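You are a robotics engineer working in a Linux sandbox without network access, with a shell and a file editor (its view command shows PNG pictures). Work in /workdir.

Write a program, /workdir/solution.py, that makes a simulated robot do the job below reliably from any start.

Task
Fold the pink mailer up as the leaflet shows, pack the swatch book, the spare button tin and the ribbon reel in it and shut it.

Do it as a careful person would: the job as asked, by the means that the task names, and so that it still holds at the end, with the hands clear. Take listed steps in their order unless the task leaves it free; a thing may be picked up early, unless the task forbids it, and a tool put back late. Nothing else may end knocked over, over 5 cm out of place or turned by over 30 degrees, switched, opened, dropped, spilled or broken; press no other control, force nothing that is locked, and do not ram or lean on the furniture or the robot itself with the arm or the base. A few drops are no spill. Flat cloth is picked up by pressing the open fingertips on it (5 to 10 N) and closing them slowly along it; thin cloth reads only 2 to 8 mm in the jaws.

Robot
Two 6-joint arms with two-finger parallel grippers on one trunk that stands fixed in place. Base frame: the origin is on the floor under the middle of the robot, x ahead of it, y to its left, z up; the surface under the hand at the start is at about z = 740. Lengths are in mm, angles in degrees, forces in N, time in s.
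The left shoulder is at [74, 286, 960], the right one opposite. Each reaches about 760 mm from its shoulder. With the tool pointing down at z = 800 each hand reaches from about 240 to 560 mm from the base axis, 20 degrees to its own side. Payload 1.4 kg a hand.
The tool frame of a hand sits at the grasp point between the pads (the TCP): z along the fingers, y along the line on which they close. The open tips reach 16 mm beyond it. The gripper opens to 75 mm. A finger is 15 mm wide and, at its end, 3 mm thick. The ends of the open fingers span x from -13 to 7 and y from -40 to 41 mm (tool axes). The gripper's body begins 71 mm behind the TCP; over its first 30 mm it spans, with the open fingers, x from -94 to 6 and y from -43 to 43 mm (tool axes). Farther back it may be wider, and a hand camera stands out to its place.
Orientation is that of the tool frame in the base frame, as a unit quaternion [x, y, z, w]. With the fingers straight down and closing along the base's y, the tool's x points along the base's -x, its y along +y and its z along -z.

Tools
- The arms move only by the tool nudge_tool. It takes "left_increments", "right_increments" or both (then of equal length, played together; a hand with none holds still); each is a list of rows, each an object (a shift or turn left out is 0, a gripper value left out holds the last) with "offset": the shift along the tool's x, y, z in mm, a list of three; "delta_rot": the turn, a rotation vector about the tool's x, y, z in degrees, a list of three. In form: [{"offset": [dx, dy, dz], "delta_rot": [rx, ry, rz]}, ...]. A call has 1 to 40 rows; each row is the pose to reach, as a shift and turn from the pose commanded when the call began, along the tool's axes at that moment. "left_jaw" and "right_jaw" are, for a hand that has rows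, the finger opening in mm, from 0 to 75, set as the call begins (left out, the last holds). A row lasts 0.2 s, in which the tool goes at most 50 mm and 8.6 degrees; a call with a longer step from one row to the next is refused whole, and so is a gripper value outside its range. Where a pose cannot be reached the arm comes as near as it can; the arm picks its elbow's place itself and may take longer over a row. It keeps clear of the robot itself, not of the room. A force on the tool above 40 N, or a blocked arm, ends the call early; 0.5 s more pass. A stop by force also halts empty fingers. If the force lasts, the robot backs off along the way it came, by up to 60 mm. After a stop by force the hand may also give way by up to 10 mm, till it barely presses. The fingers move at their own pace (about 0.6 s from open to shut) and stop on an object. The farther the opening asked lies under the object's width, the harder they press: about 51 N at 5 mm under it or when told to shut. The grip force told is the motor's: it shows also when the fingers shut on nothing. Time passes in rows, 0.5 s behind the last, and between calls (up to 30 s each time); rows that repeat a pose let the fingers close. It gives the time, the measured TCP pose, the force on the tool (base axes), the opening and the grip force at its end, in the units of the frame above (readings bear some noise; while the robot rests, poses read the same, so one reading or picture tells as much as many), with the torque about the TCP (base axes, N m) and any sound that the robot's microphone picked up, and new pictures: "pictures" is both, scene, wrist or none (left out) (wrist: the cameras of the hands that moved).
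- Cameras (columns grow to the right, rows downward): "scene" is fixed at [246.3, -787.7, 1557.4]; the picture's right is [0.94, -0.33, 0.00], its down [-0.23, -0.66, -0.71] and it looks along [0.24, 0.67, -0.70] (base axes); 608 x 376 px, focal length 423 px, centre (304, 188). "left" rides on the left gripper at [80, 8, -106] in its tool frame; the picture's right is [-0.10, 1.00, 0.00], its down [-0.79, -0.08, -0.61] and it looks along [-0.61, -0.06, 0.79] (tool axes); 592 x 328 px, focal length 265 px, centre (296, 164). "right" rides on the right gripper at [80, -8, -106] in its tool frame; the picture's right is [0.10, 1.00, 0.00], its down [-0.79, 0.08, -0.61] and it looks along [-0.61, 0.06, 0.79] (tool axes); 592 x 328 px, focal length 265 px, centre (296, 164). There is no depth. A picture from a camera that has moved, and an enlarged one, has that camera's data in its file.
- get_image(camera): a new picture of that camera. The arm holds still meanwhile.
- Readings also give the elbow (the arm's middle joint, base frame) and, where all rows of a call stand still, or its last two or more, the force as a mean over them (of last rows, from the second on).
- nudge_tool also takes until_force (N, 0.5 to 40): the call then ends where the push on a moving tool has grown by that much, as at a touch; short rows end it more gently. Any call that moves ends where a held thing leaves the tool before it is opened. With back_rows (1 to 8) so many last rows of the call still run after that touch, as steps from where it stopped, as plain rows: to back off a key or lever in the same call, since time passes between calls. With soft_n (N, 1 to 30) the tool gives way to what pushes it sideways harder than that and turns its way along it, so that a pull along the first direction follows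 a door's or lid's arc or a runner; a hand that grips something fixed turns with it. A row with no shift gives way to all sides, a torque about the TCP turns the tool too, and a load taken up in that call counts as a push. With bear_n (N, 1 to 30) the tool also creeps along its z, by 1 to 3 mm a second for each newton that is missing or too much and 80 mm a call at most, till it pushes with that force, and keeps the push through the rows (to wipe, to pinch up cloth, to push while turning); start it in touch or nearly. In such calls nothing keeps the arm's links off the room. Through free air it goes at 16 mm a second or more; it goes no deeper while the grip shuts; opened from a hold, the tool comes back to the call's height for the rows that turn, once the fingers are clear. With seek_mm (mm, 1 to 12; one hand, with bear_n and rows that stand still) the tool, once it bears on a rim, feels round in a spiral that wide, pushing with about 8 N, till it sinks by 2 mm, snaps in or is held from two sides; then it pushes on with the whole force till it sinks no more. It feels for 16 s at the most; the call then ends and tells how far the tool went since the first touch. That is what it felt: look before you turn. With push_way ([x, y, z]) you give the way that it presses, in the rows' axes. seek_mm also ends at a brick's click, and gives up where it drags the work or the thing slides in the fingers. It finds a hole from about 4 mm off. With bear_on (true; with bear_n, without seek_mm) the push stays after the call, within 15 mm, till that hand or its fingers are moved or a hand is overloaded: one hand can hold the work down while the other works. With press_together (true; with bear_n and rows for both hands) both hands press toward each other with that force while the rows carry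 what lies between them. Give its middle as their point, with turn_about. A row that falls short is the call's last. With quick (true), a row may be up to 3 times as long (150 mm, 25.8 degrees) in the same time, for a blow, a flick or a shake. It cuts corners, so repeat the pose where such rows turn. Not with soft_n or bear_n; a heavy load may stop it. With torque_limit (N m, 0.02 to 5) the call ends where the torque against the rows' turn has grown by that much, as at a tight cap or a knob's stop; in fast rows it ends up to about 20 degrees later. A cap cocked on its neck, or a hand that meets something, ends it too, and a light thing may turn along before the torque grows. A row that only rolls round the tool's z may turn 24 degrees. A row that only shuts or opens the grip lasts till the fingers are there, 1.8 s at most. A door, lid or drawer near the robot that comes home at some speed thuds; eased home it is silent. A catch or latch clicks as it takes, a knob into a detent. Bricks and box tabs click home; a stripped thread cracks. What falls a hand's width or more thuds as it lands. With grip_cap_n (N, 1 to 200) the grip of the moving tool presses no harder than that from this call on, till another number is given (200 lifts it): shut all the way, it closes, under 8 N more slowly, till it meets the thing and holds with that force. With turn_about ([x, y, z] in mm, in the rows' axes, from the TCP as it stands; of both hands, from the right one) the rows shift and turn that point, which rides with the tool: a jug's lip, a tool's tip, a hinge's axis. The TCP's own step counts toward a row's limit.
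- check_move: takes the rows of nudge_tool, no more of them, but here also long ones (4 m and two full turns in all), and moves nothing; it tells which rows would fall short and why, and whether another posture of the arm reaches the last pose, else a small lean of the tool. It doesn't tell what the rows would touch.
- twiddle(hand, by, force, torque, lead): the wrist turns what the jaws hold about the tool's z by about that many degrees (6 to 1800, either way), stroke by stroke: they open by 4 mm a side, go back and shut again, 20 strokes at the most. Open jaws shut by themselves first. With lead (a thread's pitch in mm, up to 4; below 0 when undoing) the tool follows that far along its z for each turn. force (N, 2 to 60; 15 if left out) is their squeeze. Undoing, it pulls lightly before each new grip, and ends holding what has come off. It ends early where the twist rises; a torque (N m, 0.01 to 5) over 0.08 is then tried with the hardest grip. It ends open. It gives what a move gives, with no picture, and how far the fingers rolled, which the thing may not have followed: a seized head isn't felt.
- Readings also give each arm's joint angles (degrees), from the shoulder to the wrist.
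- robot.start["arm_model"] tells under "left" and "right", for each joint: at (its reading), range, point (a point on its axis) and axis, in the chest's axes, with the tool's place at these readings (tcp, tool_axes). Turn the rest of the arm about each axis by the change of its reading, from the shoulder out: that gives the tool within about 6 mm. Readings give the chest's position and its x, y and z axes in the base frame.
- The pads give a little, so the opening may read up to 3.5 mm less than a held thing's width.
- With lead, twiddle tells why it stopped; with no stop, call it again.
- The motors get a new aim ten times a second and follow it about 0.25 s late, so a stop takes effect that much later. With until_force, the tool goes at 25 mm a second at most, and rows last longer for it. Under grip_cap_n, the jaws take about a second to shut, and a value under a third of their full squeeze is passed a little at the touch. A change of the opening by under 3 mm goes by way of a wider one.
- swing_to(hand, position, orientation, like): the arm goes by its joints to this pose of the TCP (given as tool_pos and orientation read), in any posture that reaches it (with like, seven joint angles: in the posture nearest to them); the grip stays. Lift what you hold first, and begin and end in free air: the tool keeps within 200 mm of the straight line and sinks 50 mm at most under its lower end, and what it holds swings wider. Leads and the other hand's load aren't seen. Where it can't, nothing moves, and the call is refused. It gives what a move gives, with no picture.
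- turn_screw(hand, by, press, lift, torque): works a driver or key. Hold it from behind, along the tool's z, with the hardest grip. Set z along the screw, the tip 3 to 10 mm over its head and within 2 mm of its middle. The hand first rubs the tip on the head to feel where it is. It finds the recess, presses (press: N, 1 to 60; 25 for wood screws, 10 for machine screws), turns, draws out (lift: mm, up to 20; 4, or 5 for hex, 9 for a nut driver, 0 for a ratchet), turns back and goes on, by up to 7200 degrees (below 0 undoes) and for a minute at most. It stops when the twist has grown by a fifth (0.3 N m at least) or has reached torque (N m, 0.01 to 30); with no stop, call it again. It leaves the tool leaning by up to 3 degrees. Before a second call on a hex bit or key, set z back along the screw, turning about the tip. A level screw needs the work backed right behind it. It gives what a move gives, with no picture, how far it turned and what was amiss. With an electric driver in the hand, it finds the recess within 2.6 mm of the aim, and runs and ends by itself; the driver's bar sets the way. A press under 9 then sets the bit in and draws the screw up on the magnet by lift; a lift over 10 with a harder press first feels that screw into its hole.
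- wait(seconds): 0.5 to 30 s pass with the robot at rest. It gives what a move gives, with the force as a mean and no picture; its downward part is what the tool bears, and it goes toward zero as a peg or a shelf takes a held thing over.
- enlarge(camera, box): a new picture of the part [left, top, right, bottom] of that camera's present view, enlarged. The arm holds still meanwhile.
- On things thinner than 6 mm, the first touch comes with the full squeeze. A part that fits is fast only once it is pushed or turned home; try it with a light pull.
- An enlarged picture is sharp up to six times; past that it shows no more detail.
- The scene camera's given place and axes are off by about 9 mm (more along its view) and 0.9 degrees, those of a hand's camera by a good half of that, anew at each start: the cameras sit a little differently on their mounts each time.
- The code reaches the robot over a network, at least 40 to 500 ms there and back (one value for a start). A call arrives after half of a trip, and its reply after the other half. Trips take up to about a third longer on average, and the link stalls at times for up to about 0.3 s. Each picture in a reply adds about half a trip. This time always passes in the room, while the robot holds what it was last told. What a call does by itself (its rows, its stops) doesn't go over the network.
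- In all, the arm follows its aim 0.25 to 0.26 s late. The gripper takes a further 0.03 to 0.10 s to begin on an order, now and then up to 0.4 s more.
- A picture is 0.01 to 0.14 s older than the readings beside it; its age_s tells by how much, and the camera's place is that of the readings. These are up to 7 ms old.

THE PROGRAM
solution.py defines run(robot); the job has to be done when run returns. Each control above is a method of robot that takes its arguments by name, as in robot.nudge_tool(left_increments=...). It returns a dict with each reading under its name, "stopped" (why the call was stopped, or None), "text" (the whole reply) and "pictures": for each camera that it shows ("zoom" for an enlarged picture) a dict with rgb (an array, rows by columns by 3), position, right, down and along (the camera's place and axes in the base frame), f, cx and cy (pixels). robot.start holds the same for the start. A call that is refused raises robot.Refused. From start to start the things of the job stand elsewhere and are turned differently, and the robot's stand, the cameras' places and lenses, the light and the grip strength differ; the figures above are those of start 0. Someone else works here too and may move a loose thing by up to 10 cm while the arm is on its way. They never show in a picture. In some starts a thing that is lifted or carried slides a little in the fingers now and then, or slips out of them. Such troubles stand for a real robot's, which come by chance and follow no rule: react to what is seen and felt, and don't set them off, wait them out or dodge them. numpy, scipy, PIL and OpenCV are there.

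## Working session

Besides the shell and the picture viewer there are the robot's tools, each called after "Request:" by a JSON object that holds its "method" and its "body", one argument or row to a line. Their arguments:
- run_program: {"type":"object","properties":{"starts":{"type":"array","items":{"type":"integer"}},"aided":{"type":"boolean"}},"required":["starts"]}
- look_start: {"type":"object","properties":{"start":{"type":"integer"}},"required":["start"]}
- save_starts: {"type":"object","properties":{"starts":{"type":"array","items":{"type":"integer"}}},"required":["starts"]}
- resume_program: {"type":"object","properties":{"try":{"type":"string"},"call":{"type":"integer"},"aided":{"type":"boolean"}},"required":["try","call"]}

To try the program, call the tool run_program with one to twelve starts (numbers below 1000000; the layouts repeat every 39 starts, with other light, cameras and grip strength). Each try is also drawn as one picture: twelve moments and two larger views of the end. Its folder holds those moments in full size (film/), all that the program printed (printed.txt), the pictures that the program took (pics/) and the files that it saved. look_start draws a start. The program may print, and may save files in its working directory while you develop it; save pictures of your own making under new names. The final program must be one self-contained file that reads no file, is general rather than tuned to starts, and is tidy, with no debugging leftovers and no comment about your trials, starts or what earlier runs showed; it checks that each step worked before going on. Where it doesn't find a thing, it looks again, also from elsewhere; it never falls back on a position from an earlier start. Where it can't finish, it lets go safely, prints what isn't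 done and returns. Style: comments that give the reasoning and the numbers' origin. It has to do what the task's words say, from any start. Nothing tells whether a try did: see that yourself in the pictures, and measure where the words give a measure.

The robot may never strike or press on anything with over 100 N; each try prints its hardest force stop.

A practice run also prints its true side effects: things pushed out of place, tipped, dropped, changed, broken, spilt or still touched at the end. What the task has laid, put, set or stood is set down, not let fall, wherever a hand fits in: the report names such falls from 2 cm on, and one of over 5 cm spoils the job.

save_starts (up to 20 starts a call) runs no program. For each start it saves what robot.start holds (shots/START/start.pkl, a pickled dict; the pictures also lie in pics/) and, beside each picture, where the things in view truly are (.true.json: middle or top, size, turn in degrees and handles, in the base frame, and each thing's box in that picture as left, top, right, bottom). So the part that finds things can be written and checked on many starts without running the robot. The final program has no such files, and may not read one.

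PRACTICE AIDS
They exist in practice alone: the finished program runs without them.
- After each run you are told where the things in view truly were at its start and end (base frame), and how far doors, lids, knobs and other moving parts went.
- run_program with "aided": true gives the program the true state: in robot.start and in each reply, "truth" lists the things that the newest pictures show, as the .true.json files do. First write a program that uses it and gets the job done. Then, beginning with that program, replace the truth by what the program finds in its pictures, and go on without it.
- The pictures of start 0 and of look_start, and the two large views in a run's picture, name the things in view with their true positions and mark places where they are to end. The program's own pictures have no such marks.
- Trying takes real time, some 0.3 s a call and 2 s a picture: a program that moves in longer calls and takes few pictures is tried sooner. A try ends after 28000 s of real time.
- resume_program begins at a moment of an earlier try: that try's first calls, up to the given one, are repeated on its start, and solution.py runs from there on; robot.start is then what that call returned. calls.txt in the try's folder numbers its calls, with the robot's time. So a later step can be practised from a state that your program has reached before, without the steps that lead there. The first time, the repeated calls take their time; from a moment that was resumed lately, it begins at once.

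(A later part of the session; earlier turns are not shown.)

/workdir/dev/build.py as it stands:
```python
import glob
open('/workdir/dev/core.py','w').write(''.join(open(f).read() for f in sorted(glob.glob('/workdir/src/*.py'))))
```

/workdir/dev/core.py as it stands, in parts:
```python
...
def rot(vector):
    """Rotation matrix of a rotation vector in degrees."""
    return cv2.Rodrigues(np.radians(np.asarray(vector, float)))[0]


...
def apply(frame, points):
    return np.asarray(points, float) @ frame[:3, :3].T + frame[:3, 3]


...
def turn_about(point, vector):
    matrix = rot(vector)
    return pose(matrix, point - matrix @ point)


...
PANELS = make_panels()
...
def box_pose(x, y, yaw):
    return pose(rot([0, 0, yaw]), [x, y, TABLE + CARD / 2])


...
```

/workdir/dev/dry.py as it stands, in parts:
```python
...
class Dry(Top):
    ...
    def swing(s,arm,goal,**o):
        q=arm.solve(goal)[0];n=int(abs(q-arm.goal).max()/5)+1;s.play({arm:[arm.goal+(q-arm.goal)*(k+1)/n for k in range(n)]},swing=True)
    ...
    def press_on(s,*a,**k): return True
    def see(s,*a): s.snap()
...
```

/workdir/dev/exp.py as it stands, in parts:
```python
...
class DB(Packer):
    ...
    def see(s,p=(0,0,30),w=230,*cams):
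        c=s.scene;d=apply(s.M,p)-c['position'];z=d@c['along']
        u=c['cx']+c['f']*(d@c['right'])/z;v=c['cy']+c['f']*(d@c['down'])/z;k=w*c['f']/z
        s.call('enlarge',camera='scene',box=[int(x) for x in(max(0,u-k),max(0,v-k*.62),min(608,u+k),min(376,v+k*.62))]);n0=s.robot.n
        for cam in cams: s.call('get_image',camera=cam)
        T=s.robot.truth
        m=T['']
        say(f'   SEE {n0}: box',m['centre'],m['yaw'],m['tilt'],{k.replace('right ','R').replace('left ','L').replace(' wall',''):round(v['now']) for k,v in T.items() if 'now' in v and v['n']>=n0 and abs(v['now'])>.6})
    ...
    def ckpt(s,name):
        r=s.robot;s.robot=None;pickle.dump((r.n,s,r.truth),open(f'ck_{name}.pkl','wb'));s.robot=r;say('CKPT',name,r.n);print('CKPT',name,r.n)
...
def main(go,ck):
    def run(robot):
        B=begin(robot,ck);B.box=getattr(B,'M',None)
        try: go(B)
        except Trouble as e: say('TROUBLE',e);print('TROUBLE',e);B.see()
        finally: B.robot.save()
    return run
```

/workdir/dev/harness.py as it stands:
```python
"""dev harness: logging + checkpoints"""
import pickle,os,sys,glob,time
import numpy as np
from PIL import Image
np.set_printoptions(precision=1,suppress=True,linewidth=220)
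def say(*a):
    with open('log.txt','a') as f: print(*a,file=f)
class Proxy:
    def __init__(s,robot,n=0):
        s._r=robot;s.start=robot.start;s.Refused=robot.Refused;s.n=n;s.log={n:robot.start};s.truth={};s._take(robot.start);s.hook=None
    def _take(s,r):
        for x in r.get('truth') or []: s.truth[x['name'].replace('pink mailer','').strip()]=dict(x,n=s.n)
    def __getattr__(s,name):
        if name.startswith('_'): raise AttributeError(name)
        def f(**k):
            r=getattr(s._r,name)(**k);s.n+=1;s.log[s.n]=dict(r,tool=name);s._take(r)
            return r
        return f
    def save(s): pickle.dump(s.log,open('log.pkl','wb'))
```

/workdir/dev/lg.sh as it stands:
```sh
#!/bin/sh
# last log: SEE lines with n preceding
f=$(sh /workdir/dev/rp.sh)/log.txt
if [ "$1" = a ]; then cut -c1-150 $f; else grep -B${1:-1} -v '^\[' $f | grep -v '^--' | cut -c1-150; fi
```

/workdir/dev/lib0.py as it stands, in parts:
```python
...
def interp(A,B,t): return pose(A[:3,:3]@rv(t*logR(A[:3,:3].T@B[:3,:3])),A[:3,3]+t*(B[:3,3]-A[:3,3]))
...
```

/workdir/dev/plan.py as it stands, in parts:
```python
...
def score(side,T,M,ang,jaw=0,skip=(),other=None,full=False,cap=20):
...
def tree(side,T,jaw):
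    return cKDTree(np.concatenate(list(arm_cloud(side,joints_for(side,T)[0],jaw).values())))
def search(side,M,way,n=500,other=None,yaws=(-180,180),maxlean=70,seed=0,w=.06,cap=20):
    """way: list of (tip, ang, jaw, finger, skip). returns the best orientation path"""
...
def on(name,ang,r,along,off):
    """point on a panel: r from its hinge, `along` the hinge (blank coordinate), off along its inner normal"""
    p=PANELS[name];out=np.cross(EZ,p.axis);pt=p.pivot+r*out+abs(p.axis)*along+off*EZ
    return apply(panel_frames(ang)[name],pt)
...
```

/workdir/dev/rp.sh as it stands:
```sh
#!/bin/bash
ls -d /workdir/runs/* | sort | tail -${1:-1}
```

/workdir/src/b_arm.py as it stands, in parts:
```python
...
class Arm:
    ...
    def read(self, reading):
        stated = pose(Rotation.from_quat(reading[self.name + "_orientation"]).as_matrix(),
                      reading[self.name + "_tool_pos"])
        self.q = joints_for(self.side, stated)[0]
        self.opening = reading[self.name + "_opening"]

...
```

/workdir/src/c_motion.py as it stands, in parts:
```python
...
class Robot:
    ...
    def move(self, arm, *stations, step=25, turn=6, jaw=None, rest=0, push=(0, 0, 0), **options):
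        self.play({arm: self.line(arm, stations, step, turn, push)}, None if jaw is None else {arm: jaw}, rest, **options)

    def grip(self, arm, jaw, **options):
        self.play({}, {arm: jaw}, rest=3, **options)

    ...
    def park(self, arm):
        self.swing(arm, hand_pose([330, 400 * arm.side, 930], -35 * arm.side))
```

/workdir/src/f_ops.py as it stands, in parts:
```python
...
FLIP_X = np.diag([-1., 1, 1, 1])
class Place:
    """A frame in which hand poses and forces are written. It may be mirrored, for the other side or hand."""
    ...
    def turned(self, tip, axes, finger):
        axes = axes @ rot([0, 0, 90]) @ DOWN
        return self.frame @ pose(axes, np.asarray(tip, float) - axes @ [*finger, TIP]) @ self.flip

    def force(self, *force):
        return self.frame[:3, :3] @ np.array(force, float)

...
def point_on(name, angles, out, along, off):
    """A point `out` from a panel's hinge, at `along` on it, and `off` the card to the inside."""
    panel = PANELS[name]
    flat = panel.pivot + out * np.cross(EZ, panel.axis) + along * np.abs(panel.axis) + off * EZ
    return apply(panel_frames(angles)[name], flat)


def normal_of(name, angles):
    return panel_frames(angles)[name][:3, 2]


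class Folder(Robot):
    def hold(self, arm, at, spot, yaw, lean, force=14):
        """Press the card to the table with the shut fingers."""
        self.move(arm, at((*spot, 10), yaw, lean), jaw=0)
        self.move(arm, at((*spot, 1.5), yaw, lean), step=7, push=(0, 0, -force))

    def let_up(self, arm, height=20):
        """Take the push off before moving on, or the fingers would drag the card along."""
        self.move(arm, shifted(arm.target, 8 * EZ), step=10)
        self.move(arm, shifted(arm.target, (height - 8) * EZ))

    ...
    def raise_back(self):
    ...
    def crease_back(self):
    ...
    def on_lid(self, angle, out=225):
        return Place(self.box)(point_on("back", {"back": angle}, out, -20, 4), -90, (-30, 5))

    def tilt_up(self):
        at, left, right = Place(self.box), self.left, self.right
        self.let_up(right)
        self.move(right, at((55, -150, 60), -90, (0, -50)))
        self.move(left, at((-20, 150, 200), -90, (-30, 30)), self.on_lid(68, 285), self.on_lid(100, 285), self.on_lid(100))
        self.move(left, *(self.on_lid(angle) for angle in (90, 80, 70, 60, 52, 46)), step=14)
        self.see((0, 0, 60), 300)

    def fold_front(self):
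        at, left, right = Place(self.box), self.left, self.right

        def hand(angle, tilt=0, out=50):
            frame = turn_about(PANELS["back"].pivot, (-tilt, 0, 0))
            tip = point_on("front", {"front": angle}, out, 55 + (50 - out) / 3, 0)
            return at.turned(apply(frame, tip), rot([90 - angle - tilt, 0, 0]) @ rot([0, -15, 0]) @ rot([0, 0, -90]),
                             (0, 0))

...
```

Request:
{"method": "resume_program", "body": {
  "try": "042_start16",
  "call": 133,
  "aided": true
}}

```text
start 16: the program ran to its end; ended at 334 s after 24 calls; force stops 0; side effects: mailer is still touched; picture: runs/043_start16/film.png
truly, at the start (base frame, mm): pink mailer middle [399.0, 109.0, 741.0], turned -14.0 degrees; swatch book middle [300.0, 452.0, 748.0], turned 52.0 degrees; pink mailer inside top [400.0, 113.0, 743.0], turned -14.0 degrees; spare button tin middle [408.0, -145.0, 748.0], turned -2.0 degrees; ribbon reel middle [335.0, -71.0, 748.0], turned -163.0 degrees; pink mailer left front ear middle [264.0, 49.0, 741.0], turned to -0.0 degrees (shut 90.0, open 0.0); pink mailer front wall middle [376.0, 19.0, 741.0], turned to 0.0 degrees (shut 90.0, open 0.0); pink mailer left back ear middle [309.0, 226.0, 741.0], turned to 0.0 degrees (shut 90.0, open 0.0); pink mailer left lid wing middle [338.0, 314.0, 741.0], turned to 0.0 degrees (shut 90.0, open 0.0); pink mailer left outer wall middle [273.0, 141.0, 741.0], turned to -0.0 degrees (shut 90.0, open 0.0); pink mailer left wall top middle [234.0, 151.0, 741.0], turned to 0.0 degrees (shut 90.0, open 0.0); pink mailer back wall middle [421.0, 200.0, 741.0], turned to -0.0 degrees (shut 90.0, open 0.0); pink mailer left inner wall middle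 [196.0, 161.0, 741.0], turned to 0.0 degrees (shut 90.0, open 0.0); pink mailer lid middle [444.0, 288.0, 741.0], turned to -0.0 degrees (shut 90.0, open 0.0); pink mailer right front ear middle [488.0, -8.0, 741.0], turned to -0.0 degrees (shut 90.0, open 0.0); pink mailer tuck flap middle [465.0, 373.0, 741.0], turned to -0.0 degrees (shut 90.0, open 0.0)
truly, at the end (base frame, mm): pink mailer middle [418.0, 143.0, 742.0], turned 5.0 degrees; swatch book middle [261.0, 500.0, 748.0], turned 60.0 degrees; pink mailer inside top [418.0, 147.0, 743.0], turned 5.0 degrees; spare button tin middle [287.0, -399.0, 748.0], turned 44.0 degrees; ribbon reel middle [359.0, -421.0, 748.0], turned -163.0 degrees; pink mailer left outer wall middle [289.0, 131.0, 742.0], turned to 0.9 degrees (shut 90.0, open 0.0); pink mailer left back ear middle [297.0, 203.0, 774.0], turned to -10.3 degrees (shut 90.0, open 0.0); pink mailer left wall top middle [249.0, 128.0, 742.0], turned to -0.0 degrees (shut 90.0, open 0.0); pink mailer front wall middle [426.0, 56.0, 760.0], turned to 30.1 degrees (shut 90.0, open 0.0); pink mailer back wall middle [412.0, 210.0, 777.0], turned to 73.1 degrees (shut 90.0, open 0.0); pink mailer left front ear middle [311.0, 46.0, 759.0], turned to 0.0 degrees (shut 90.0, open 0.0); pink mailer left inner wall middle [210.0, 124.0, 743.0], turned to -0.0 degrees (shut 90.0, open 0.0); pink mailer left lid wing middle [300.0, 227.0, 863.0], turned to -0.0 degrees (shut 90.0, open 0.0); pink mailer right front ear middle [541.0, 68.0, 760.0], turned to 0.0 degrees (shut 90.0, open 0.0); pink mailer lid middle [409.0, 238.0, 864.0], turned to -0.9 degrees (shut 90.0, open 0.0); pink mailer right outer wall middle [547.0, 156.0, 742.0], turned to -0.4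 degrees (shut 90.0, open 0.0)
truly, parts that move: pink mailer left front ear turns from 90 (shut) to 0 (open) degrees: -0 at the start, -0.5 to -0 on the way, 0 at the end; pink mailer front wall turns from 90 (shut) to 0 (open) degrees: 0 at the start, 0 to 58.6 on the way, 30.1 at the end; pink mailer left back ear turns from 90 (shut) to 0 (open) degrees: 0 at the start, -11.4 to 0 on the way, -10.3 at the end; pink mailer left lid wing turns from 90 (shut) to 0 (open) degrees: 0 at the start, 0 to 0 on the way, -0 at the end; pink mailer left outer wall turns from 90 (shut) to 0 (open) degrees: -0 at the start, -0 to 2.5 on the way, 0.9 at the end; pink mailer left wall top turns from 90 (shut) to 0 (open) degrees: 0 at the start, 0 to 0 on the way, -0 at the end; pink mailer back wall turns from 90 (shut) to 0 (open) degrees: -0 at the start, -0 to 83.3 on the way, 73.1 at the end; pink mailer left inner wall turns from 90 (shut) to 0 (open) degrees: 0 at the start, 0 to 0 on the way, -0 at the end
CKPT front 157
```

```bash
cd /workdir; sh dev/lg.sh 1; python3 dev/show.py -s 0.5 -c 4 l 144-170
```

```text
[136]  r tip[ 55.5 -92.8  64.5] off[0.5 0.2 0.9] F[-0.3 -1.3  0.4] Fr[-1.4 -1.5  1. ] o2.5 
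   SEE 137: box [400.0, 114.0, 761.0] -14.0 20 {'front': 9, 'back': 66, 'lid': -1, 'tuck flap': -1}
[139]  r tip[ 53.9 -89.9  37.1] off[-1.   0.1 -0. ] F[-0.1 -0.2 -2.7] Fr[0.1 0.7 2. ] o2.5 
   SEE 140: box [398.0, 111.0, 742.0] -14.0 0 {'front': 47, 'back': 67, 'lid': -1, 'tuck flap': -1, 'Rback ear': -8}
[143]  l tip[-85.8  31.3   2.2] off[-1.1  0.1  1.4] F[  0.2  -0.1 -16.5] Fr[-0.   0.5 18.7] o0.0 
   SEE 144: box [398.0, 111.0, 741.0] -14.0 0 {'front': 47, 'Lback ear': -8, 'back': 67, 'lid': -1}
[146]  r tip[ 68.1 -46.9  58.2] off[13.1 -4.9 -3.4] F[-2.2  2.4  0.9] Fr[ 1.  -3.2 -2. ] o29.8 
   SEE 147: box [409.0, 126.0, 745.0] -5.0 2 {'front': 54, 'Lback ear': -10, 'Louter': 2, 'back': 73, 'lid': -1}
[148]  r tip[ 63.3 -18.8  32.8] off[  8.3 -12.  -11.7] F[-1.6  2.  -0. ] Fr[-0.  -3.5  0.2] o29.8 
   SEE 149: box [415.0, 137.0, 742.0] 2.0 1 {'front': 57, 'Lback ear': -10, 'Louter': 1, 'back': 72, 'lid': -1}
[150]  r tip[ 52.5 -21.    5.9] off[ -1.1 -15.8 -25.8] F[-0.7  4.2 -4. ] Fr[-1.4 -4.8  5.7] o29.7 
   SEE 151: box [416.0, 138.0, 742.0] 2.0 0 {'front': 50, 'Lback ear': -10, 'Louter': 1, 'back': 72, 'lid': -1, 'Rback ear': -8}
[154]  r tip[51.2 -4.1 27.2] off[-3.9 -1.1 -6.5] F[-0.1  0.2  4.8] Fr[ 1.8 -0.4 -5.4] o29.8 
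   SEE 155: box [418.0, 143.0, 745.0] 5.0 2 {'front': 59, 'Lback ear': -10, 'Louter': 2, 'back': 73, 'lid': -1, 'Rback ear': -8}
[156]  r tip[ 53.2 -61.3  99.7] off[-1.8  0.4 -4.9] F[-0.1 -0.8  1.3] Fr[-0.4  0.4 -1.6] o29.5 
   SEE 157: box [418.0, 143.0, 742.0] 5.0 0 {'front': 30, 'Lback ear': -10, 'Louter': 1, 'back': 73, 'lid': -1, 'Rback ear': -8}
CKPT front 157
['144 zoom', '147 zoom', '149 zoom', '151 zoom', '155 zoom', '157 zoom']
```

View /workdir/dev/a.png

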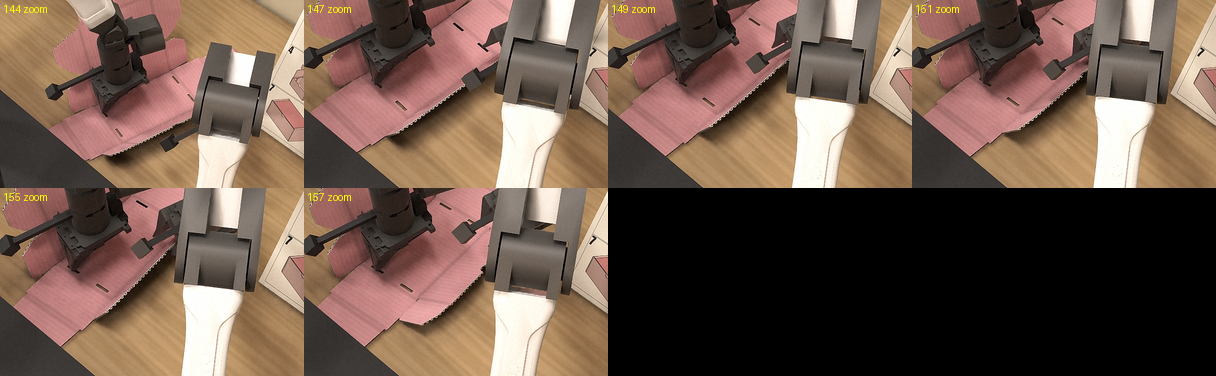

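```bash
cd /workdir; python3 - <<'E'
s=open('src/f_ops.py').read()
i=s.index('    def fold_front(self)')
s=s[:i].replace("at((55, -150, 60), -90, (0, -50))","at((40, -150, 60), -90, (0, -50))")+'''    def raise_front(self):
        left, right = self.left, self.right

        def hand(angle, tilt=0, out=50):
            frame = turn_about(PANELS["back"].pivot, (-tilt, 0, 0))
            tip = point_on("front", {"front": angle}, out, 22 + (50 - out) / 2, 0)
            return Place(self.box).turned(apply(frame, tip),
                                          rot([90 - angle - tilt, 0, 0]) @ rot([0, -25, 0]) @ rot([0, 0, -90]), (0, 0))

        self.move(right, hand(10, 20, 95), jaw=75)
        self.move(right, hand(10, 20), step=12)
        self.grip(right, 0)
        self.see((0, 0, 60), 300)
        self.move(left, self.on_lid(60), self.on_lid(70, 285))
        self.move(right, hand(25, 10), hand(45, 1), step=8, turn=4)
        self.box = box_pose(395, 90, -5)
        self.move(right, hand(60, 1), step=10)
        self.move(right, *(hand(angle) for angle in range(75, 106, 15)), turn=5, push=(0, 0, -3))
        self.see((0, 0, 60), 300)
        self.move(right, *(hand(angle) for angle in (90, 70, 52)))
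        self.grip(right, 30)
        self.move(right, hand(52, 0, 100))
        self.see((0, 0, 60), 300)

    def crease_front(self):
        at, left, right = Place(self.box), self.left, self.right

        def nose(angle, force=0, out=56):
            angles = {"front": angle}
            return (at(point_on("front", angles, out, -30, -4), -90, (0, -50)),
                    force * at.force(*normal_of("front", angles)))

        self.move(right, nose(30, 0, 100), jaw=0)
        self.move(left, self.on_lid(95, 280), at((-55, 20, 110), -90, (-10, 0)))
        self.hold(left, at, (-55, 30), -90, (-10, 0), 18)
        self.see((0, 0, 60), 300)
        self.move(right, nose(30), nose(45), nose(60, 1), nose(80, 2), nose(95, 3), step=8)
        self.see((0, -50, 30))
        self.move(right, nose(110, 3), nose(125, 3), nose(137, 3), step=8)
        self.see((0, -50, 30))
        last = nose(149, 12, 52)
        self.move(right, last, step=4)
        self.see((0, -50, 30))
        self.press_on(right, last[0], 16)
        self.see((0, -50, 30))
        self.move(right, nose(125), nose(100), nose(70, 0, 70), step=12)
        self.see((0, -50, 30))
'''
open('src/f_ops.py','w').write(s)
E
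python3 dev/build.py; cd dev; cat > t1.py <<'E'
from dry import *
D=Dry(box_pose(399,109,-14));D.raise_back();D.angles['back']=57;D.crease_back();D.angles['back']=83;D.tilt_up();D.raise_front();D.crease_front()
E
python3 t1.py; cat > ../solution.py <<'E'
import sys
sys.path.insert(0,'/workdir/dev')
from exp import *
def go(B):
    B.raise_front();B.ckpt('f1');B.crease_front();B.ckpt('front')
run=main(go,(42,'tilt'))
E
```

```text
(no output)
```

Request:
{"method": "resume_program", "body": {
  "try": "042_start16",
  "call": 133,
  "aided": true
}}

```text
start 16: the program ran to its end; ended at 341 s after 30 calls; force stops 0; side effects: mailer is still touched; picture: runs/044_start16/film.png
truly, at the start (base frame, mm): pink mailer middle [399.0, 109.0, 741.0], turned -14.0 degrees; swatch book middle [300.0, 452.0, 748.0], turned 52.0 degrees; pink mailer inside top [400.0, 113.0, 743.0], turned -14.0 degrees; spare button tin middle [408.0, -145.0, 748.0], turned -2.0 degrees; ribbon reel middle [335.0, -71.0, 748.0], turned -163.0 degrees; pink mailer left front ear middle [264.0, 49.0, 741.0], turned to -0.0 degrees (shut 90.0, open 0.0); pink mailer front wall middle [376.0, 19.0, 741.0], turned to 0.0 degrees (shut 90.0, open 0.0); pink mailer left back ear middle [309.0, 226.0, 741.0], turned to 0.0 degrees (shut 90.0, open 0.0); pink mailer left lid wing middle [338.0, 314.0, 741.0], turned to 0.0 degrees (shut 90.0, open 0.0); pink mailer left outer wall middle [273.0, 141.0, 741.0], turned to -0.0 degrees (shut 90.0, open 0.0); pink mailer left wall top middle [234.0, 151.0, 741.0], turned to 0.0 degrees (shut 90.0, open 0.0); pink mailer back wall middle [421.0, 200.0, 741.0], turned to -0.0 degrees (shut 90.0, open 0.0); pink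 mailer left inner wall middle [196.0, 161.0, 741.0], turned to 0.0 degrees (shut 90.0, open 0.0); pink mailer lid middle [444.0, 288.0, 741.0], turned to -0.0 degrees (shut 90.0, open 0.0); pink mailer right front ear middle [488.0, -8.0, 741.0], turned to -0.0 degrees (shut 90.0, open 0.0); pink mailer tuck flap middle [465.0, 373.0, 741.0], turned to -0.0 degrees (shut 90.0, open 0.0)
truly, at the end (base frame, mm): pink mailer middle [394.0, 93.0, 741.0], turned -5.0 degrees; swatch book middle [261.0, 500.0, 748.0], turned 60.0 degrees; pink mailer inside top [394.0, 97.0, 743.0], turned -5.0 degrees; spare button tin middle [287.0, -399.0, 748.0], turned 44.0 degrees; ribbon reel middle [359.0, -421.0, 748.0], turned -163.0 degrees; pink mailer front wall middle [389.0, 32.0, 777.0], turned to 83.0 degrees (shut 90.0, open 0.0); pink mailer left back ear middle [285.0, 175.0, 773.0], turned to -7.8 degrees (shut 90.0, open 0.0); pink mailer left outer wall middle [264.0, 104.0, 742.0], turned to 0.1 degrees (shut 90.0, open 0.0); pink mailer back wall middle [400.0, 163.0, 776.0], turned to 68.1 degrees (shut 90.0, open 0.0); pink mailer left front ear middle [274.0, 40.0, 776.0], turned to -4.0 degrees (shut 90.0, open 0.0); pink mailer left wall top middle [224.0, 107.0, 742.0], turned to -0.0 degrees (shut 90.0, open 0.0); pink mailer left lid wing middle [294.0, 207.0, 859.0], turned to -0.0 degrees (shut 90.0, open 0.0); pink mailer lid middle [403.0, 198.0, 860.0], turned to -0.9 degrees (shut 90.0, open 0.0); pink mailer left inner wall middle [185.0, 111.0, 742.0], turned to -0.0 degrees (shut 90.0, open 0.0); pink mailer right front ear middle [503.0, 21.0, 776.0], turned to -4.0 degrees (shut 90.0, open 0.0); pink mailer right back ear middle [514.0,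 156.0, 773.0], turned to -7.8 degrees (shut 90.0, open 0.0)
truly, parts that move: pink mailer left front ear turns from 90 (shut) to 0 (open) degrees: -0 at the start, -16 to -0 on the way, -4 at the end; pink mailer front wall turns from 90 (shut) to 0 (open) degrees: 0 at the start, 0 to 142.5 on the way, 83 at the end; pink mailer left back ear turns from 90 (shut) to 0 (open) degrees: 0 at the start, -8.3 to 0 on the way, -7.8 at the end; pink mailer left lid wing turns from 90 (shut) to 0 (open) degrees: 0 at the start, 0 to 0 on the way, -0 at the end; pink mailer left outer wall turns from 90 (shut) to 0 (open) degrees: -0 at the start, -0 to 0.3 on the way, 0.1 at the end; pink mailer left wall top turns from 90 (shut) to 0 (open) degrees: 0 at the start, 0 to 0 on the way, -0 at the end; pink mailer back wall turns from 90 (shut) to 0 (open) degrees: -0 at the start, -0 to 68.1 on the way, 68.1 at the end; pink mailer left inner wall turns from 90 (shut) to 0 (open) degrees: 0 at the start, 0 to 0 on the way, -0 at the end
CKPT f1 146
CKPT front 163
```

```bash
cd /workdir; sh dev/lg.sh 1; python3 dev/show.py -s 0.5 -c 4 l 144-170
```

```text
[136]  r tip[ 22.8 -91.6  65.4] off[0.8 1.4 1.8] F[-0.6 -2.1  0.8] Fr[-1.6 -1.6  1.3] o2.5 
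   SEE 137: box [400.0, 115.0, 762.0] -14.0 21 {'front': 8, 'back': 66, 'lid': -1, 'tuck flap': -1}
[141]  r tip[ 30.4 -48.8  50.7] off[ 0.7 10.3  2.4] F[ 0.3 -1.5 -1.6] Fr[-0.8 -1.7  2. ] o2.5 
   SEE 142: box [400.0, 104.0, 741.0] -6.0 0 {'front': 100, 'Lback ear': -8, 'back': 67, 'lid': -1, 'tuck flap': -1, 'Rback ear': -8}
[145]  r tip[  14.6 -135.3   77.1] off[-2.1  1.2 -1.7] F[-0.6 -2.   1.7] Fr[ 0.2  0.9 -0.6] o29.5 
   SEE 146: box [394.0, 93.0, 741.0] -5.0 0 {'front': 50, 'back': 68, 'lid': -1, 'tuck flap': -1}
CKPT f1 146
[150]  l tip[-65.9   3.3   2.1] off[ 1.6 -1.5  2.5] F[  0.2  -0.2 -18.6] Fr[-2.   0.4 21.6] o0.0 
   SEE 151: box [394.0, 93.0, 741.0] -5.0 0 {'front': 50, 'Lback ear': -8, 'back': 68, 'lid': -1, 'Rback ear': -8}
[152]  r tip[-19.7 -79.9  56.1] off[ 0.  -0.8 -0. ] F[-0.4  2.   0.4] Fr[-1.2 -3.5 -1. ] o0.0 
   SEE 153: box [394.0, 93.0, 741.0] -5.0 0 {'front': 89, 'Lback ear': -8, 'back': 68, 'lid': -1, 'Rback ear': -8}
[154]  r tip[-25.9 -43.2  42.8] off[-0.3 -1.   1.7] F[-0.1  2.6 -2.3] Fr[ 0.2 -2.7  2.6] o0.0 
   SEE 155: box [394.0, 93.0, 741.0] -5.0 0 {'front': 130, 'Lback ear': -8, 'back': 68, 'lid': -1}
[156]  r tip[-27.8 -35.9  32.3] off[-0.2  3.6  3.7] F[-0.1  4.8 -8.9] Fr[ 2.  -3.6  9.6] o0.0 
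   SEE 157: box [394.0, 93.0, 741.0] -5.0 0 {'Lfront ear': -14, 'front': 142, 'Lback ear': -8, 'back': 68, 'lid': -1, 'Rfront ear': -14}
[160]  r tip[-27.5 -36.3  31.4] off[-0.2  2.6  2. ] F[ 0.8  1.7 -8.5] Fr[-0.7 -1.3 10.5] o0.0 
   SEE 161: box [394.0, 93.0, 741.0] -5.0 0 {'Lfront ear': -16, 'front': 142, 'Lback ear': -8, 'back': 68, 'lid': -1, 'Rfront ear': -16}
[162]  r tip[ -17.5 -107.4   61.7] off[-2.2 -0.  -2.8] F[ 0.2 -0.8  0.9] Fr[ 1.5  2.2 -1.1] o0.0 
   SEE 163: box [394.0, 93.0, 741.0] -5.0 0 {'Lfront ear': -4, 'front': 83, 'Lback ear': -8, 'back': 68, 'lid': -1, 'Rfront ear': -4, 'Rback ear': -8}
CKPT front 163
['146 zoom', '151 zoom', '153 zoom', '155 zoom', '157 zoom', '161 zoom', '163 zoom']
```

View /workdir/dev/a.png

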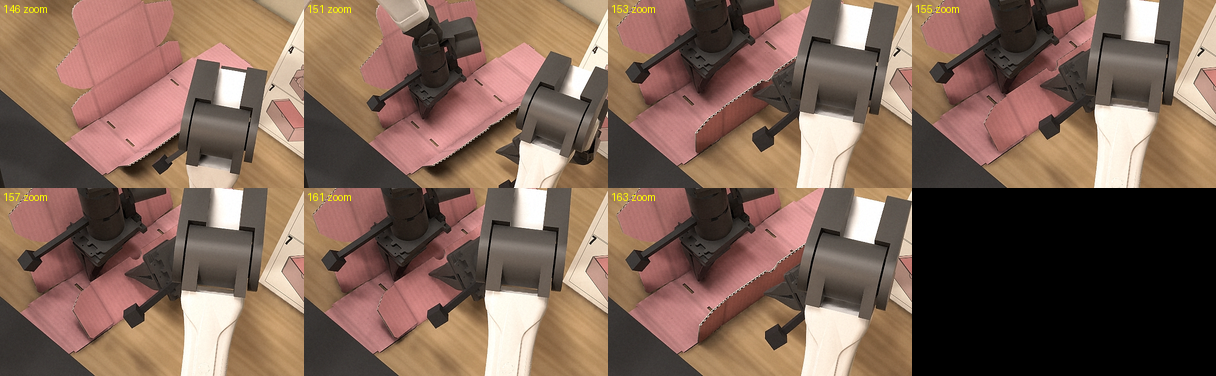

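```bash
cd /workdir/dev; sed -i 's/Mi=inverse(s.M) if hasattr(s,.M.) else np.eye(4)/Mi=inverse(s.box) if getattr(s,"box",None) is not None else np.eye(4)/; s/d=apply(s.M,p)-c/d=apply(s.box,p)-c/; s/B.box=getattr(B,.M.,None)/B.box=getattr(B,"box",getattr(B,"M",None))/' exp.py; cat > t1.py <<'E'
from dry import *
M=box_pose(390,0,-90);at=Place(M)
TL=at((-60,-56.5,52),-90,(-20,0));ot=tree(1,TL,3);print(score(1,TL,M,{'front':90,'back':80},3,('front',),None,True))
way=[]
for e in (-10,20,50,80,110,135,155):
    ang={'front':90,'back':88 if e<100 else 75,'back ear R':e}
    way.append((on('back ear R',ang,40,56.5+20,-5),ang,0,(0,0),('back ear',)))
search(-1,M,way,n=400,other=ot,yaws=(-60,160),maxlean=55)
way=[]
for e in (-10,20,50,80,110,135,155):
    ang={'front':90,'back':75,'back ear R':88,'front ear R':e}
    way.append((on('front ear R',ang,38,-56.5-42,-5),ang,0,(0,0),('front ear',)))
search(-1,M,way,n=400,other=ot,yaws=(-60,160),maxlean=40)
E
time python3 t1.py
```

```text
(array([ 38.7,  24.6, 115.2,  27.5,  74.5, -49.6]), {'fin+1/front': 10, 'fin-1/front': 10})
0 [129.  69.  20.] [-25.  52. -32.] {'fin+1/back ear R': 20, 'fin-1/back ear R': 29}
1 [129.  48.  20.] [-25.  52. -32.] {'fin+1/back ear R': 20, 'fin-1/back ear R': 28}
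2 [120.  30.  21.] [-24.  46. -32.] {'fin+1/back ear R': 23}
3 [102.  19.  21.] [-23.  42. -32.] {}
4 [81. 24. 29.] [-19.  34. -32.] {}
5 [65. 31. 28.] [-17.  26. -34.] {}
6 [56. 41. 25.] [-16.  23. -34.] {'fin+1/back ear R': 23}
0 [127. -68.  42.] [95. 32. 12.] {'fin+1/front ear R': 23, 'fin-1/front ear R': 23}
1 [127. -48.  42.] [95. 32. 12.] {'fin-1/front ear R': 23, 'fin+1/front ear R': 27}
2 [118. -31.  42.] [95. 32. 12.] {}
3 [102. -20.  42.] [95. 32. 12.] {}
4 [ 82. -19.  42.] [95. 32. 12.] {'fin+1/front ear R': 28}
5 [ 67. -26.  42.] [95. 32. 12.] {'fin+1/front ear R': 23}
6 [ 58. -36.  42.] [95. 32. 14.] {'fin+1/front ear R': 19}
real	1m41.682s
user	1m36.611s
sys	0m3.174s
```

```bash
cd /workdir; python3 - <<'E'
s=open('src/f_ops.py').read()
s=s.replace('''        last = nose(149, 12, 52)
        self.move(right, last, step=4)
        self.see((0, -50, 30))
        self.press_on(right, last[0], 16)
''','''        self.move(right, nose(158, 13, 54), step=4)
''')
s+='''
    def side(self, arm):
        """The mailer's frame, mirrored for the left hand so that +x is always the hand's own side."""
        return Place(self.box @ (FLIP_X if arm is self.left else np.eye(4)))

    def handle(self, arm, up=0):
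        return self.side(arm)((30, -56.5, 50 + up), 90, (28, 0))

    def take_handle(self, arm):
        self.move(arm, self.handle(arm, 45), jaw=45)
        self.move(arm, self.handle(arm), step=10)
        self.grip(arm, 0)

    def bring_round(self):
        at, left, right = Place(self.box), self.left, self.right
        self.move(right, at((-30, -160, 90), -90, (0, -40)))
        self.park(right)
        self.let_up(left, 90)
        self.take_handle(left)
        for place in ((385, 150, -20), (370, 185, -45), (375, 150, -70), (390, 70, -90), (390, 0, -90)):
            self.box = box_pose(*place)
            self.move(left, self.handle(left, 1), step=15, turn=4)
        self.move(left, self.handle(left), push=(0, 0, -12), step=7)
        self.see()

    def fold_ears(self, arm):
        at = self.side(arm)

        def nose(name, angle, force=0, out=40):
            if name == "back":
                angles = {"back": np.interp(angle, [80, 130], [88, 75]), "back ear R": angle}
                along, yaw, lean = 76.5, -22, (np.interp(angle, [40, 155], [44, 22]), -29)
            else:
                angles = {"front": 90, "front ear R": angle}
                along, yaw, lean = -98.5, 95, (32, 12)
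            ear = name + " ear R"
            return at(point_on(ear, angles, out, along, -4), yaw, lean), force * at.force(*normal_of(ear, angles))

        self.swing(arm, at((190, 40, 90), -22, (44, -29)))
        self.move(arm, at((170, 90, 25), -22, (44, -29)), jaw=0)
        self.move(arm, nose("back", -35, 0, 50), step=12)
        self.see((90, 0, 30), 150)
        self.move(arm, nose("back", 0, 1), nose("back", 20, 3), nose("back", 40, 3), step=6)
        self.see((90, 0, 30), 150)
        self.move(arm, *(nose("back", angle, 2) for angle in (60, 80, 100, 120)), step=8)
        self.see((90, 0, 30), 150)
        self.move(arm, *(nose("back", angle, 2) for angle in (140, 160)), step=8)
        self.see((90, 0, 30), 150)
        self.move(arm, *(nose("back", angle) for angle in (130, 100, 60)), at((160, 0, 70), -22, (30, -20)), step=12)
        self.see((90, 0, 30), 150)
        self.move(arm, at((185, -40, 90), 40, (32, 0)), at((165, -85, 50), 95, (32, 12)), nose("front", -30, 0, 45))
        self.move(arm, nose("front", 0, 1), nose("front", 20, 3), nose("front", 40, 3), step=6)
        self.see((90, 0, 30), 150)
        self.move(arm, *(nose("front", angle, 2) for angle in (60, 80, 100, 120, 140, 156)), step=8)
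        self.see((90, 0, 30), 150)
        self.move(arm, *(nose("front", angle) for angle in (130, 100, 60)), at((160, -30, 90), 95, (32, 12)), step=12)
        self.see((90, 0, 30), 150)
'''
open('src/f_ops.py','w').write(s)
E
python3 dev/build.py; cd dev; cat > t1.py <<'E'
from dry import *
D=Dry(box_pose(399,109,-14));D.raise_back();D.angles['back']=57;D.crease_back();D.angles['back']=83;D.tilt_up();D.raise_front();D.crease_front()
D.angles={'back':68,'front':88};D.card=True;D.bring_round();D.fold_ears(D.right)
E
python3 t1.py; cat > ../solution.py <<'E'
import sys
sys.path.insert(0,'/workdir/dev')
from exp import *
def go(B):
    B.crease_front();B.bring_round();B.ckpt('C');B.fold_ears(B.right);B.ckpt('earsR')
run=main(go,(44,'f1'))
E
```

```text
bring_round:601 l fin-1/front 1@[-30. -56.  51.]
bring_round:601 l fin+1/front 1@[-14. -62.  51.] fin-1/front 1@[-30. -56.  51.]
bring_round:601 l fin+1/front 1@[-32. -57.  51.] fin-1/front 1@[-30. -56.  51.]
bring_round:601 l fin+1/front 1@[-50. -64.  51.] fin-1/front 1@[-30. -57.  51.]
bring_round:601 l fin-1/front 1@[-30. -56.  51.]
bring_round:602 l fin-1/front 0@[-30. -56.  50.]
fold_ears:620 r fin+1/back ear R -1@[129.  89.  19.]
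```

Request:
{"method": "resume_program", "body": {
  "try": "044_start16",
  "call": 146,
  "aided": true
}}

```text
start 16: the program ran to its end; ended at 405 s after 46 calls; force stops 0; side effects: mailer front is still touched; picture: runs/045_start16/film.png
truly, at the start (base frame, mm): pink mailer middle [399.0, 109.0, 741.0], turned -14.0 degrees; swatch book middle [300.0, 452.0, 748.0], turned 52.0 degrees; pink mailer inside top [400.0, 113.0, 743.0], turned -14.0 degrees; spare button tin middle [408.0, -145.0, 748.0], turned -2.0 degrees; ribbon reel middle [335.0, -71.0, 748.0], turned -163.0 degrees; pink mailer left front ear middle [264.0, 49.0, 741.0], turned to -0.0 degrees (shut 90.0, open 0.0); pink mailer front wall middle [376.0, 19.0, 741.0], turned to 0.0 degrees (shut 90.0, open 0.0); pink mailer left back ear middle [309.0, 226.0, 741.0], turned to 0.0 degrees (shut 90.0, open 0.0); pink mailer left lid wing middle [338.0, 314.0, 741.0], turned to 0.0 degrees (shut 90.0, open 0.0); pink mailer left outer wall middle [273.0, 141.0, 741.0], turned to -0.0 degrees (shut 90.0, open 0.0); pink mailer left wall top middle [234.0, 151.0, 741.0], turned to 0.0 degrees (shut 90.0, open 0.0); pink mailer back wall middle [421.0, 200.0, 741.0], turned to -0.0 degrees (shut 90.0, open 0.0); pink mailer left inner wall middle [196.0, 161.0, 741.0], turned to 0.0 degrees (shut 90.0, open 0.0); pink mailer lid middle [444.0, 288.0, 741.0], turned to -0.0 degrees (shut 90.0, open 0.0); pink mailer right front ear middle [488.0, -8.0, 741.0], turned to -0.0 degrees (shut 90.0, open 0.0); pink mailer tuck flap middle [465.0, 373.0, 741.0], turned to -0.0 degrees (shut 90.0, open 0.0)
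truly, at the end (base frame, mm): pink mailer middle [392.0, 4.0, 742.0], turned -89.0 degrees; swatch book middle [261.0, 500.0, 748.0], turned 60.0 degrees; pink mailer inside top [396.0, 4.0, 743.0], turned -89.0 degrees; spare button tin middle [287.0, -399.0, 748.0], turned 44.0 degrees; ribbon reel middle [359.0, -421.0, 748.0], turned -163.0 degrees; pink mailer front wall middle [335.0, 3.0, 778.0], turned to 89.6 degrees (shut 90.0, open 0.0); pink mailer left front ear middle [330.0, 118.0, 777.0], turned to -10.5 degrees (shut 90.0, open 0.0); pink mailer right front ear middle [362.0, -86.0, 777.0], turned to 91.0 degrees (shut 90.0, open 0.0); pink mailer right wall top middle [394.0, -166.0, 742.0], turned to -0.0 degrees (shut 90.0, open 0.0); pink mailer right inner wall middle [395.0, -206.0, 742.0], turned to -0.0 degrees (shut 90.0, open 0.0); pink mailer right outer wall middle [394.0, -126.0, 742.0], turned to 0.3 degrees (shut 90.0, open 0.0); pink mailer left outer wall middle [391.0, 134.0, 742.0], turned to 0.1 degrees (shut 90.0, open 0.0); pink mailer right back ear middle [453.0, -109.0, 778.0], turned to 20.8 degrees (shut 90.0, open 0.0); pink mailer back wall middle [461.0, 4.0, 776.0], turned to 70.9 degrees (shut 90.0, open 0.0); pink mailer right lid wing middle [493.0, -104.0, 862.0], turned to -0.9 degrees (shut 90.0, open 0.0); pink mailer left back ear middle [462.0, 119.0, 774.0], turned to -8.0 degrees (shut 90.0, open 0.0)
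truly, parts that move: pink mailer left front ear turns from 90 (shut) to 0 (open) degrees: -0 at the start, -27.9 to -0 on the way, -10.5 at the end; pink mailer front wall turns from 90 (shut) to 0 (open) degrees: 0 at the start, 0 to 147 on the way, 89.6 at the end; pink mailer left back ear turns from 90 (shut) to 0 (open) degrees: 0 at the start, -8.3 to 0 on the way, -8 at the end; pink mailer left lid wing turns from 90 (shut) to 0 (open) degrees: 0 at the start, 0 to 0 on the way, -0 at the end; pink mailer left outer wall turns from 90 (shut) to 0 (open) degrees: -0 at the start, -0 to 0.3 on the way, 0.1 at the end; pink mailer left wall top turns from 90 (shut) to 0 (open) degrees: 0 at the start, 0 to 0 on the way, -0 at the end; pink mailer back wall turns from 90 (shut) to 0 (open) degrees: -0 at the start, -0 to 84 on the way, 70.9 at the end; pink mailer left inner wall turns from 90 (shut) to 0 (open) degrees: 0 at the start, 0 to 0 on the way, -0 at the end
CKPT C 173
CKPT earsR 192
```

```bash
cd /workdir; sh dev/lg.sh 1 | tail -26; python3 dev/show.py -s 0.5 -c 4 l 165-200
```

```text
[154]  r tip[-30.  -18.1  43. ] off[0.  0.2 1.9] F[ 0.3  2.1 -2.3] Fr[-0.4 -1.8  2.9] o0.0 
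   SEE 155: box [394.0, 93.0, 741.0] -5.0 0 {'front': 131, 'Lback ear': -8, 'back': 68, 'lid': -1}
[156]  r tip[-31.1  -7.9  27.8] off[1.9 2.2 6.3] F[  0.6   5.9 -12.4] Fr[ 0.2 -4.6 12.5] o0.0 
   SEE 157: box [394.0, 93.0, 741.0] -5.0 0 {'Lfront ear': -28, 'front': 147, 'Lback ear': -8, 'back': 68, 'lid': -1, 'Rfront ear': -28}
[158]  r tip[-32.4 -84.   60.7] off[-2.4  0.2 -3.7] F[ 0.  -0.7  0.6] Fr[ 0.8  1.4 -0.6] o0.0 
   SEE 159: box [394.0, 93.0, 741.0] -5.0 0 {'Lfront ear': -11, 'front': 83, 'Lback ear': -8, 'back': 68, 'lid': -1, 'Rfront ear': -11, 'Rback ear': -
[172]  l tip[-34.1 -55.3  47.1] off[-0.3  5.8 -0.5] F[ -0.1  -0.5 -10.5] Fr[-0.9  0.2 13.2] o2.5 
   SEE 173: box [392.0, 4.0, 742.0] -89.0 0 {'Lfront ear': -11, 'front': 90, 'Lback ear': -8, 'back': 69, 'lid': -1, 'Rfront ear': -11}
CKPT C 173
[176]  r tip[133.7  90.6  19. ] off[5.  1.5 0.2] F[-1.5  0.3 -0.4] Fr[2.6 1.1 0.9] o0.0 
   SEE 177: box [392.0, 4.0, 741.0] -89.0 0 {'Lfront ear': -11, 'front': 90, 'Lback ear': -8, 'back': 69, 'Rfront ear': -11, 'Rback ear': -11}
[178]  r tip[118.5  16.6  16.2] off[ -4.7 -18.   -4.6] F[-0.5 -0.5  0.3] Fr[ 0.1  0.1 -0.1] o0.0 
   SEE 179: box [392.0, 4.0, 742.0] -89.0 0 {'Lfront ear': -11, 'front': 90, 'Lback ear': -8, 'back': 83, 'Rfront ear': -11, 'Rback ear': 21}
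[180]  r tip[67.5 31.5 33.7] off[-6.   6.5  6.3] F[ 0.3 -0.1  0. ] Fr[ 0.3 -0.4 -1. ] o0.0 
   SEE 181: box [392.0, 4.0, 742.0] -89.0 0 {'Lfront ear': -11, 'front': 90, 'back': 80, 'lid': -1, 'Rfront ear': -11, 'Rback ear': 21}
[182]  r tip[51.5 57.4 32.4] off[-2.3 12.6  8.6] F[-0.2  0.3 -0.8] Fr[0.6 0.4 0.4] o0.0 
   SEE 183: box [392.0, 4.0, 742.0] -89.0 0 {'Lfront ear': -11, 'front': 90, 'Lback ear': -8, 'back': 71, 'lid': -1, 'Rfront ear': -11, 'Rlid wing': -
[184]  r tip[158.8   0.9  71.4] off[-1.2  0.9  1.3] F[ 0.1 -0.   0.6] Fr[ 0.4  1.9 -1. ] o0.0 
   SEE 185: box [392.0, 4.0, 742.0] -89.0 0 {'Lfront ear': -10, 'front': 90, 'Lback ear': -8, 'back': 71, 'Rfront ear': -11, 'Rlid wing': -1, 'Rback e
[187]  r tip[116.5 -24.8  46.6] off[-6.7  9.   4.5] F[-0.7  1.7 -0.2] Fr[ 0.4 -2.9  0.5] o0.0 
   SEE 188: box [392.0, 4.0, 742.0] -89.0 0 {'Lfront ear': -10, 'front': 90, 'Lback ear': -8, 'back': 71, 'Rfront ear': 54, 'Rlid wing': -1, 'Rback ea
[189]  r tip[ 56.3 -45.   40.7] off[ 1.2 -8.4 -1.3] F[-0.1 -0.9  0.6] Fr[2.2 0.3 0. ] o0.0 
   SEE 190: box [392.0, 4.0, 742.0] -89.0 0 {'Lfront ear': -10, 'front': 90, 'Lback ear': -8, 'back': 71, 'Rfront ear': 172, 'Rback ear': 21}
[191]  r tip[159.5 -31.5  89.5] off[-0.5 -1.5 -0.5] F[-0.  -0.   0.1] Fr[-0.4 -1.1 -0.5] o0.0 
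   SEE 192: box [392.0, 4.0, 742.0] -89.0 0 {'Lfront ear': -10, 'front': 90, 'Lback ear': -8, 'back': 71, 'Rfront ear': 91, 'Rlid wing': -1, 'Rback ea
CKPT earsR 192
['173 zoom', '177 zoom', '179 zoom', '181 zoom', '183 zoom', '185 zoom', '188 zoom', '190 zoom', '192 zoom']
```

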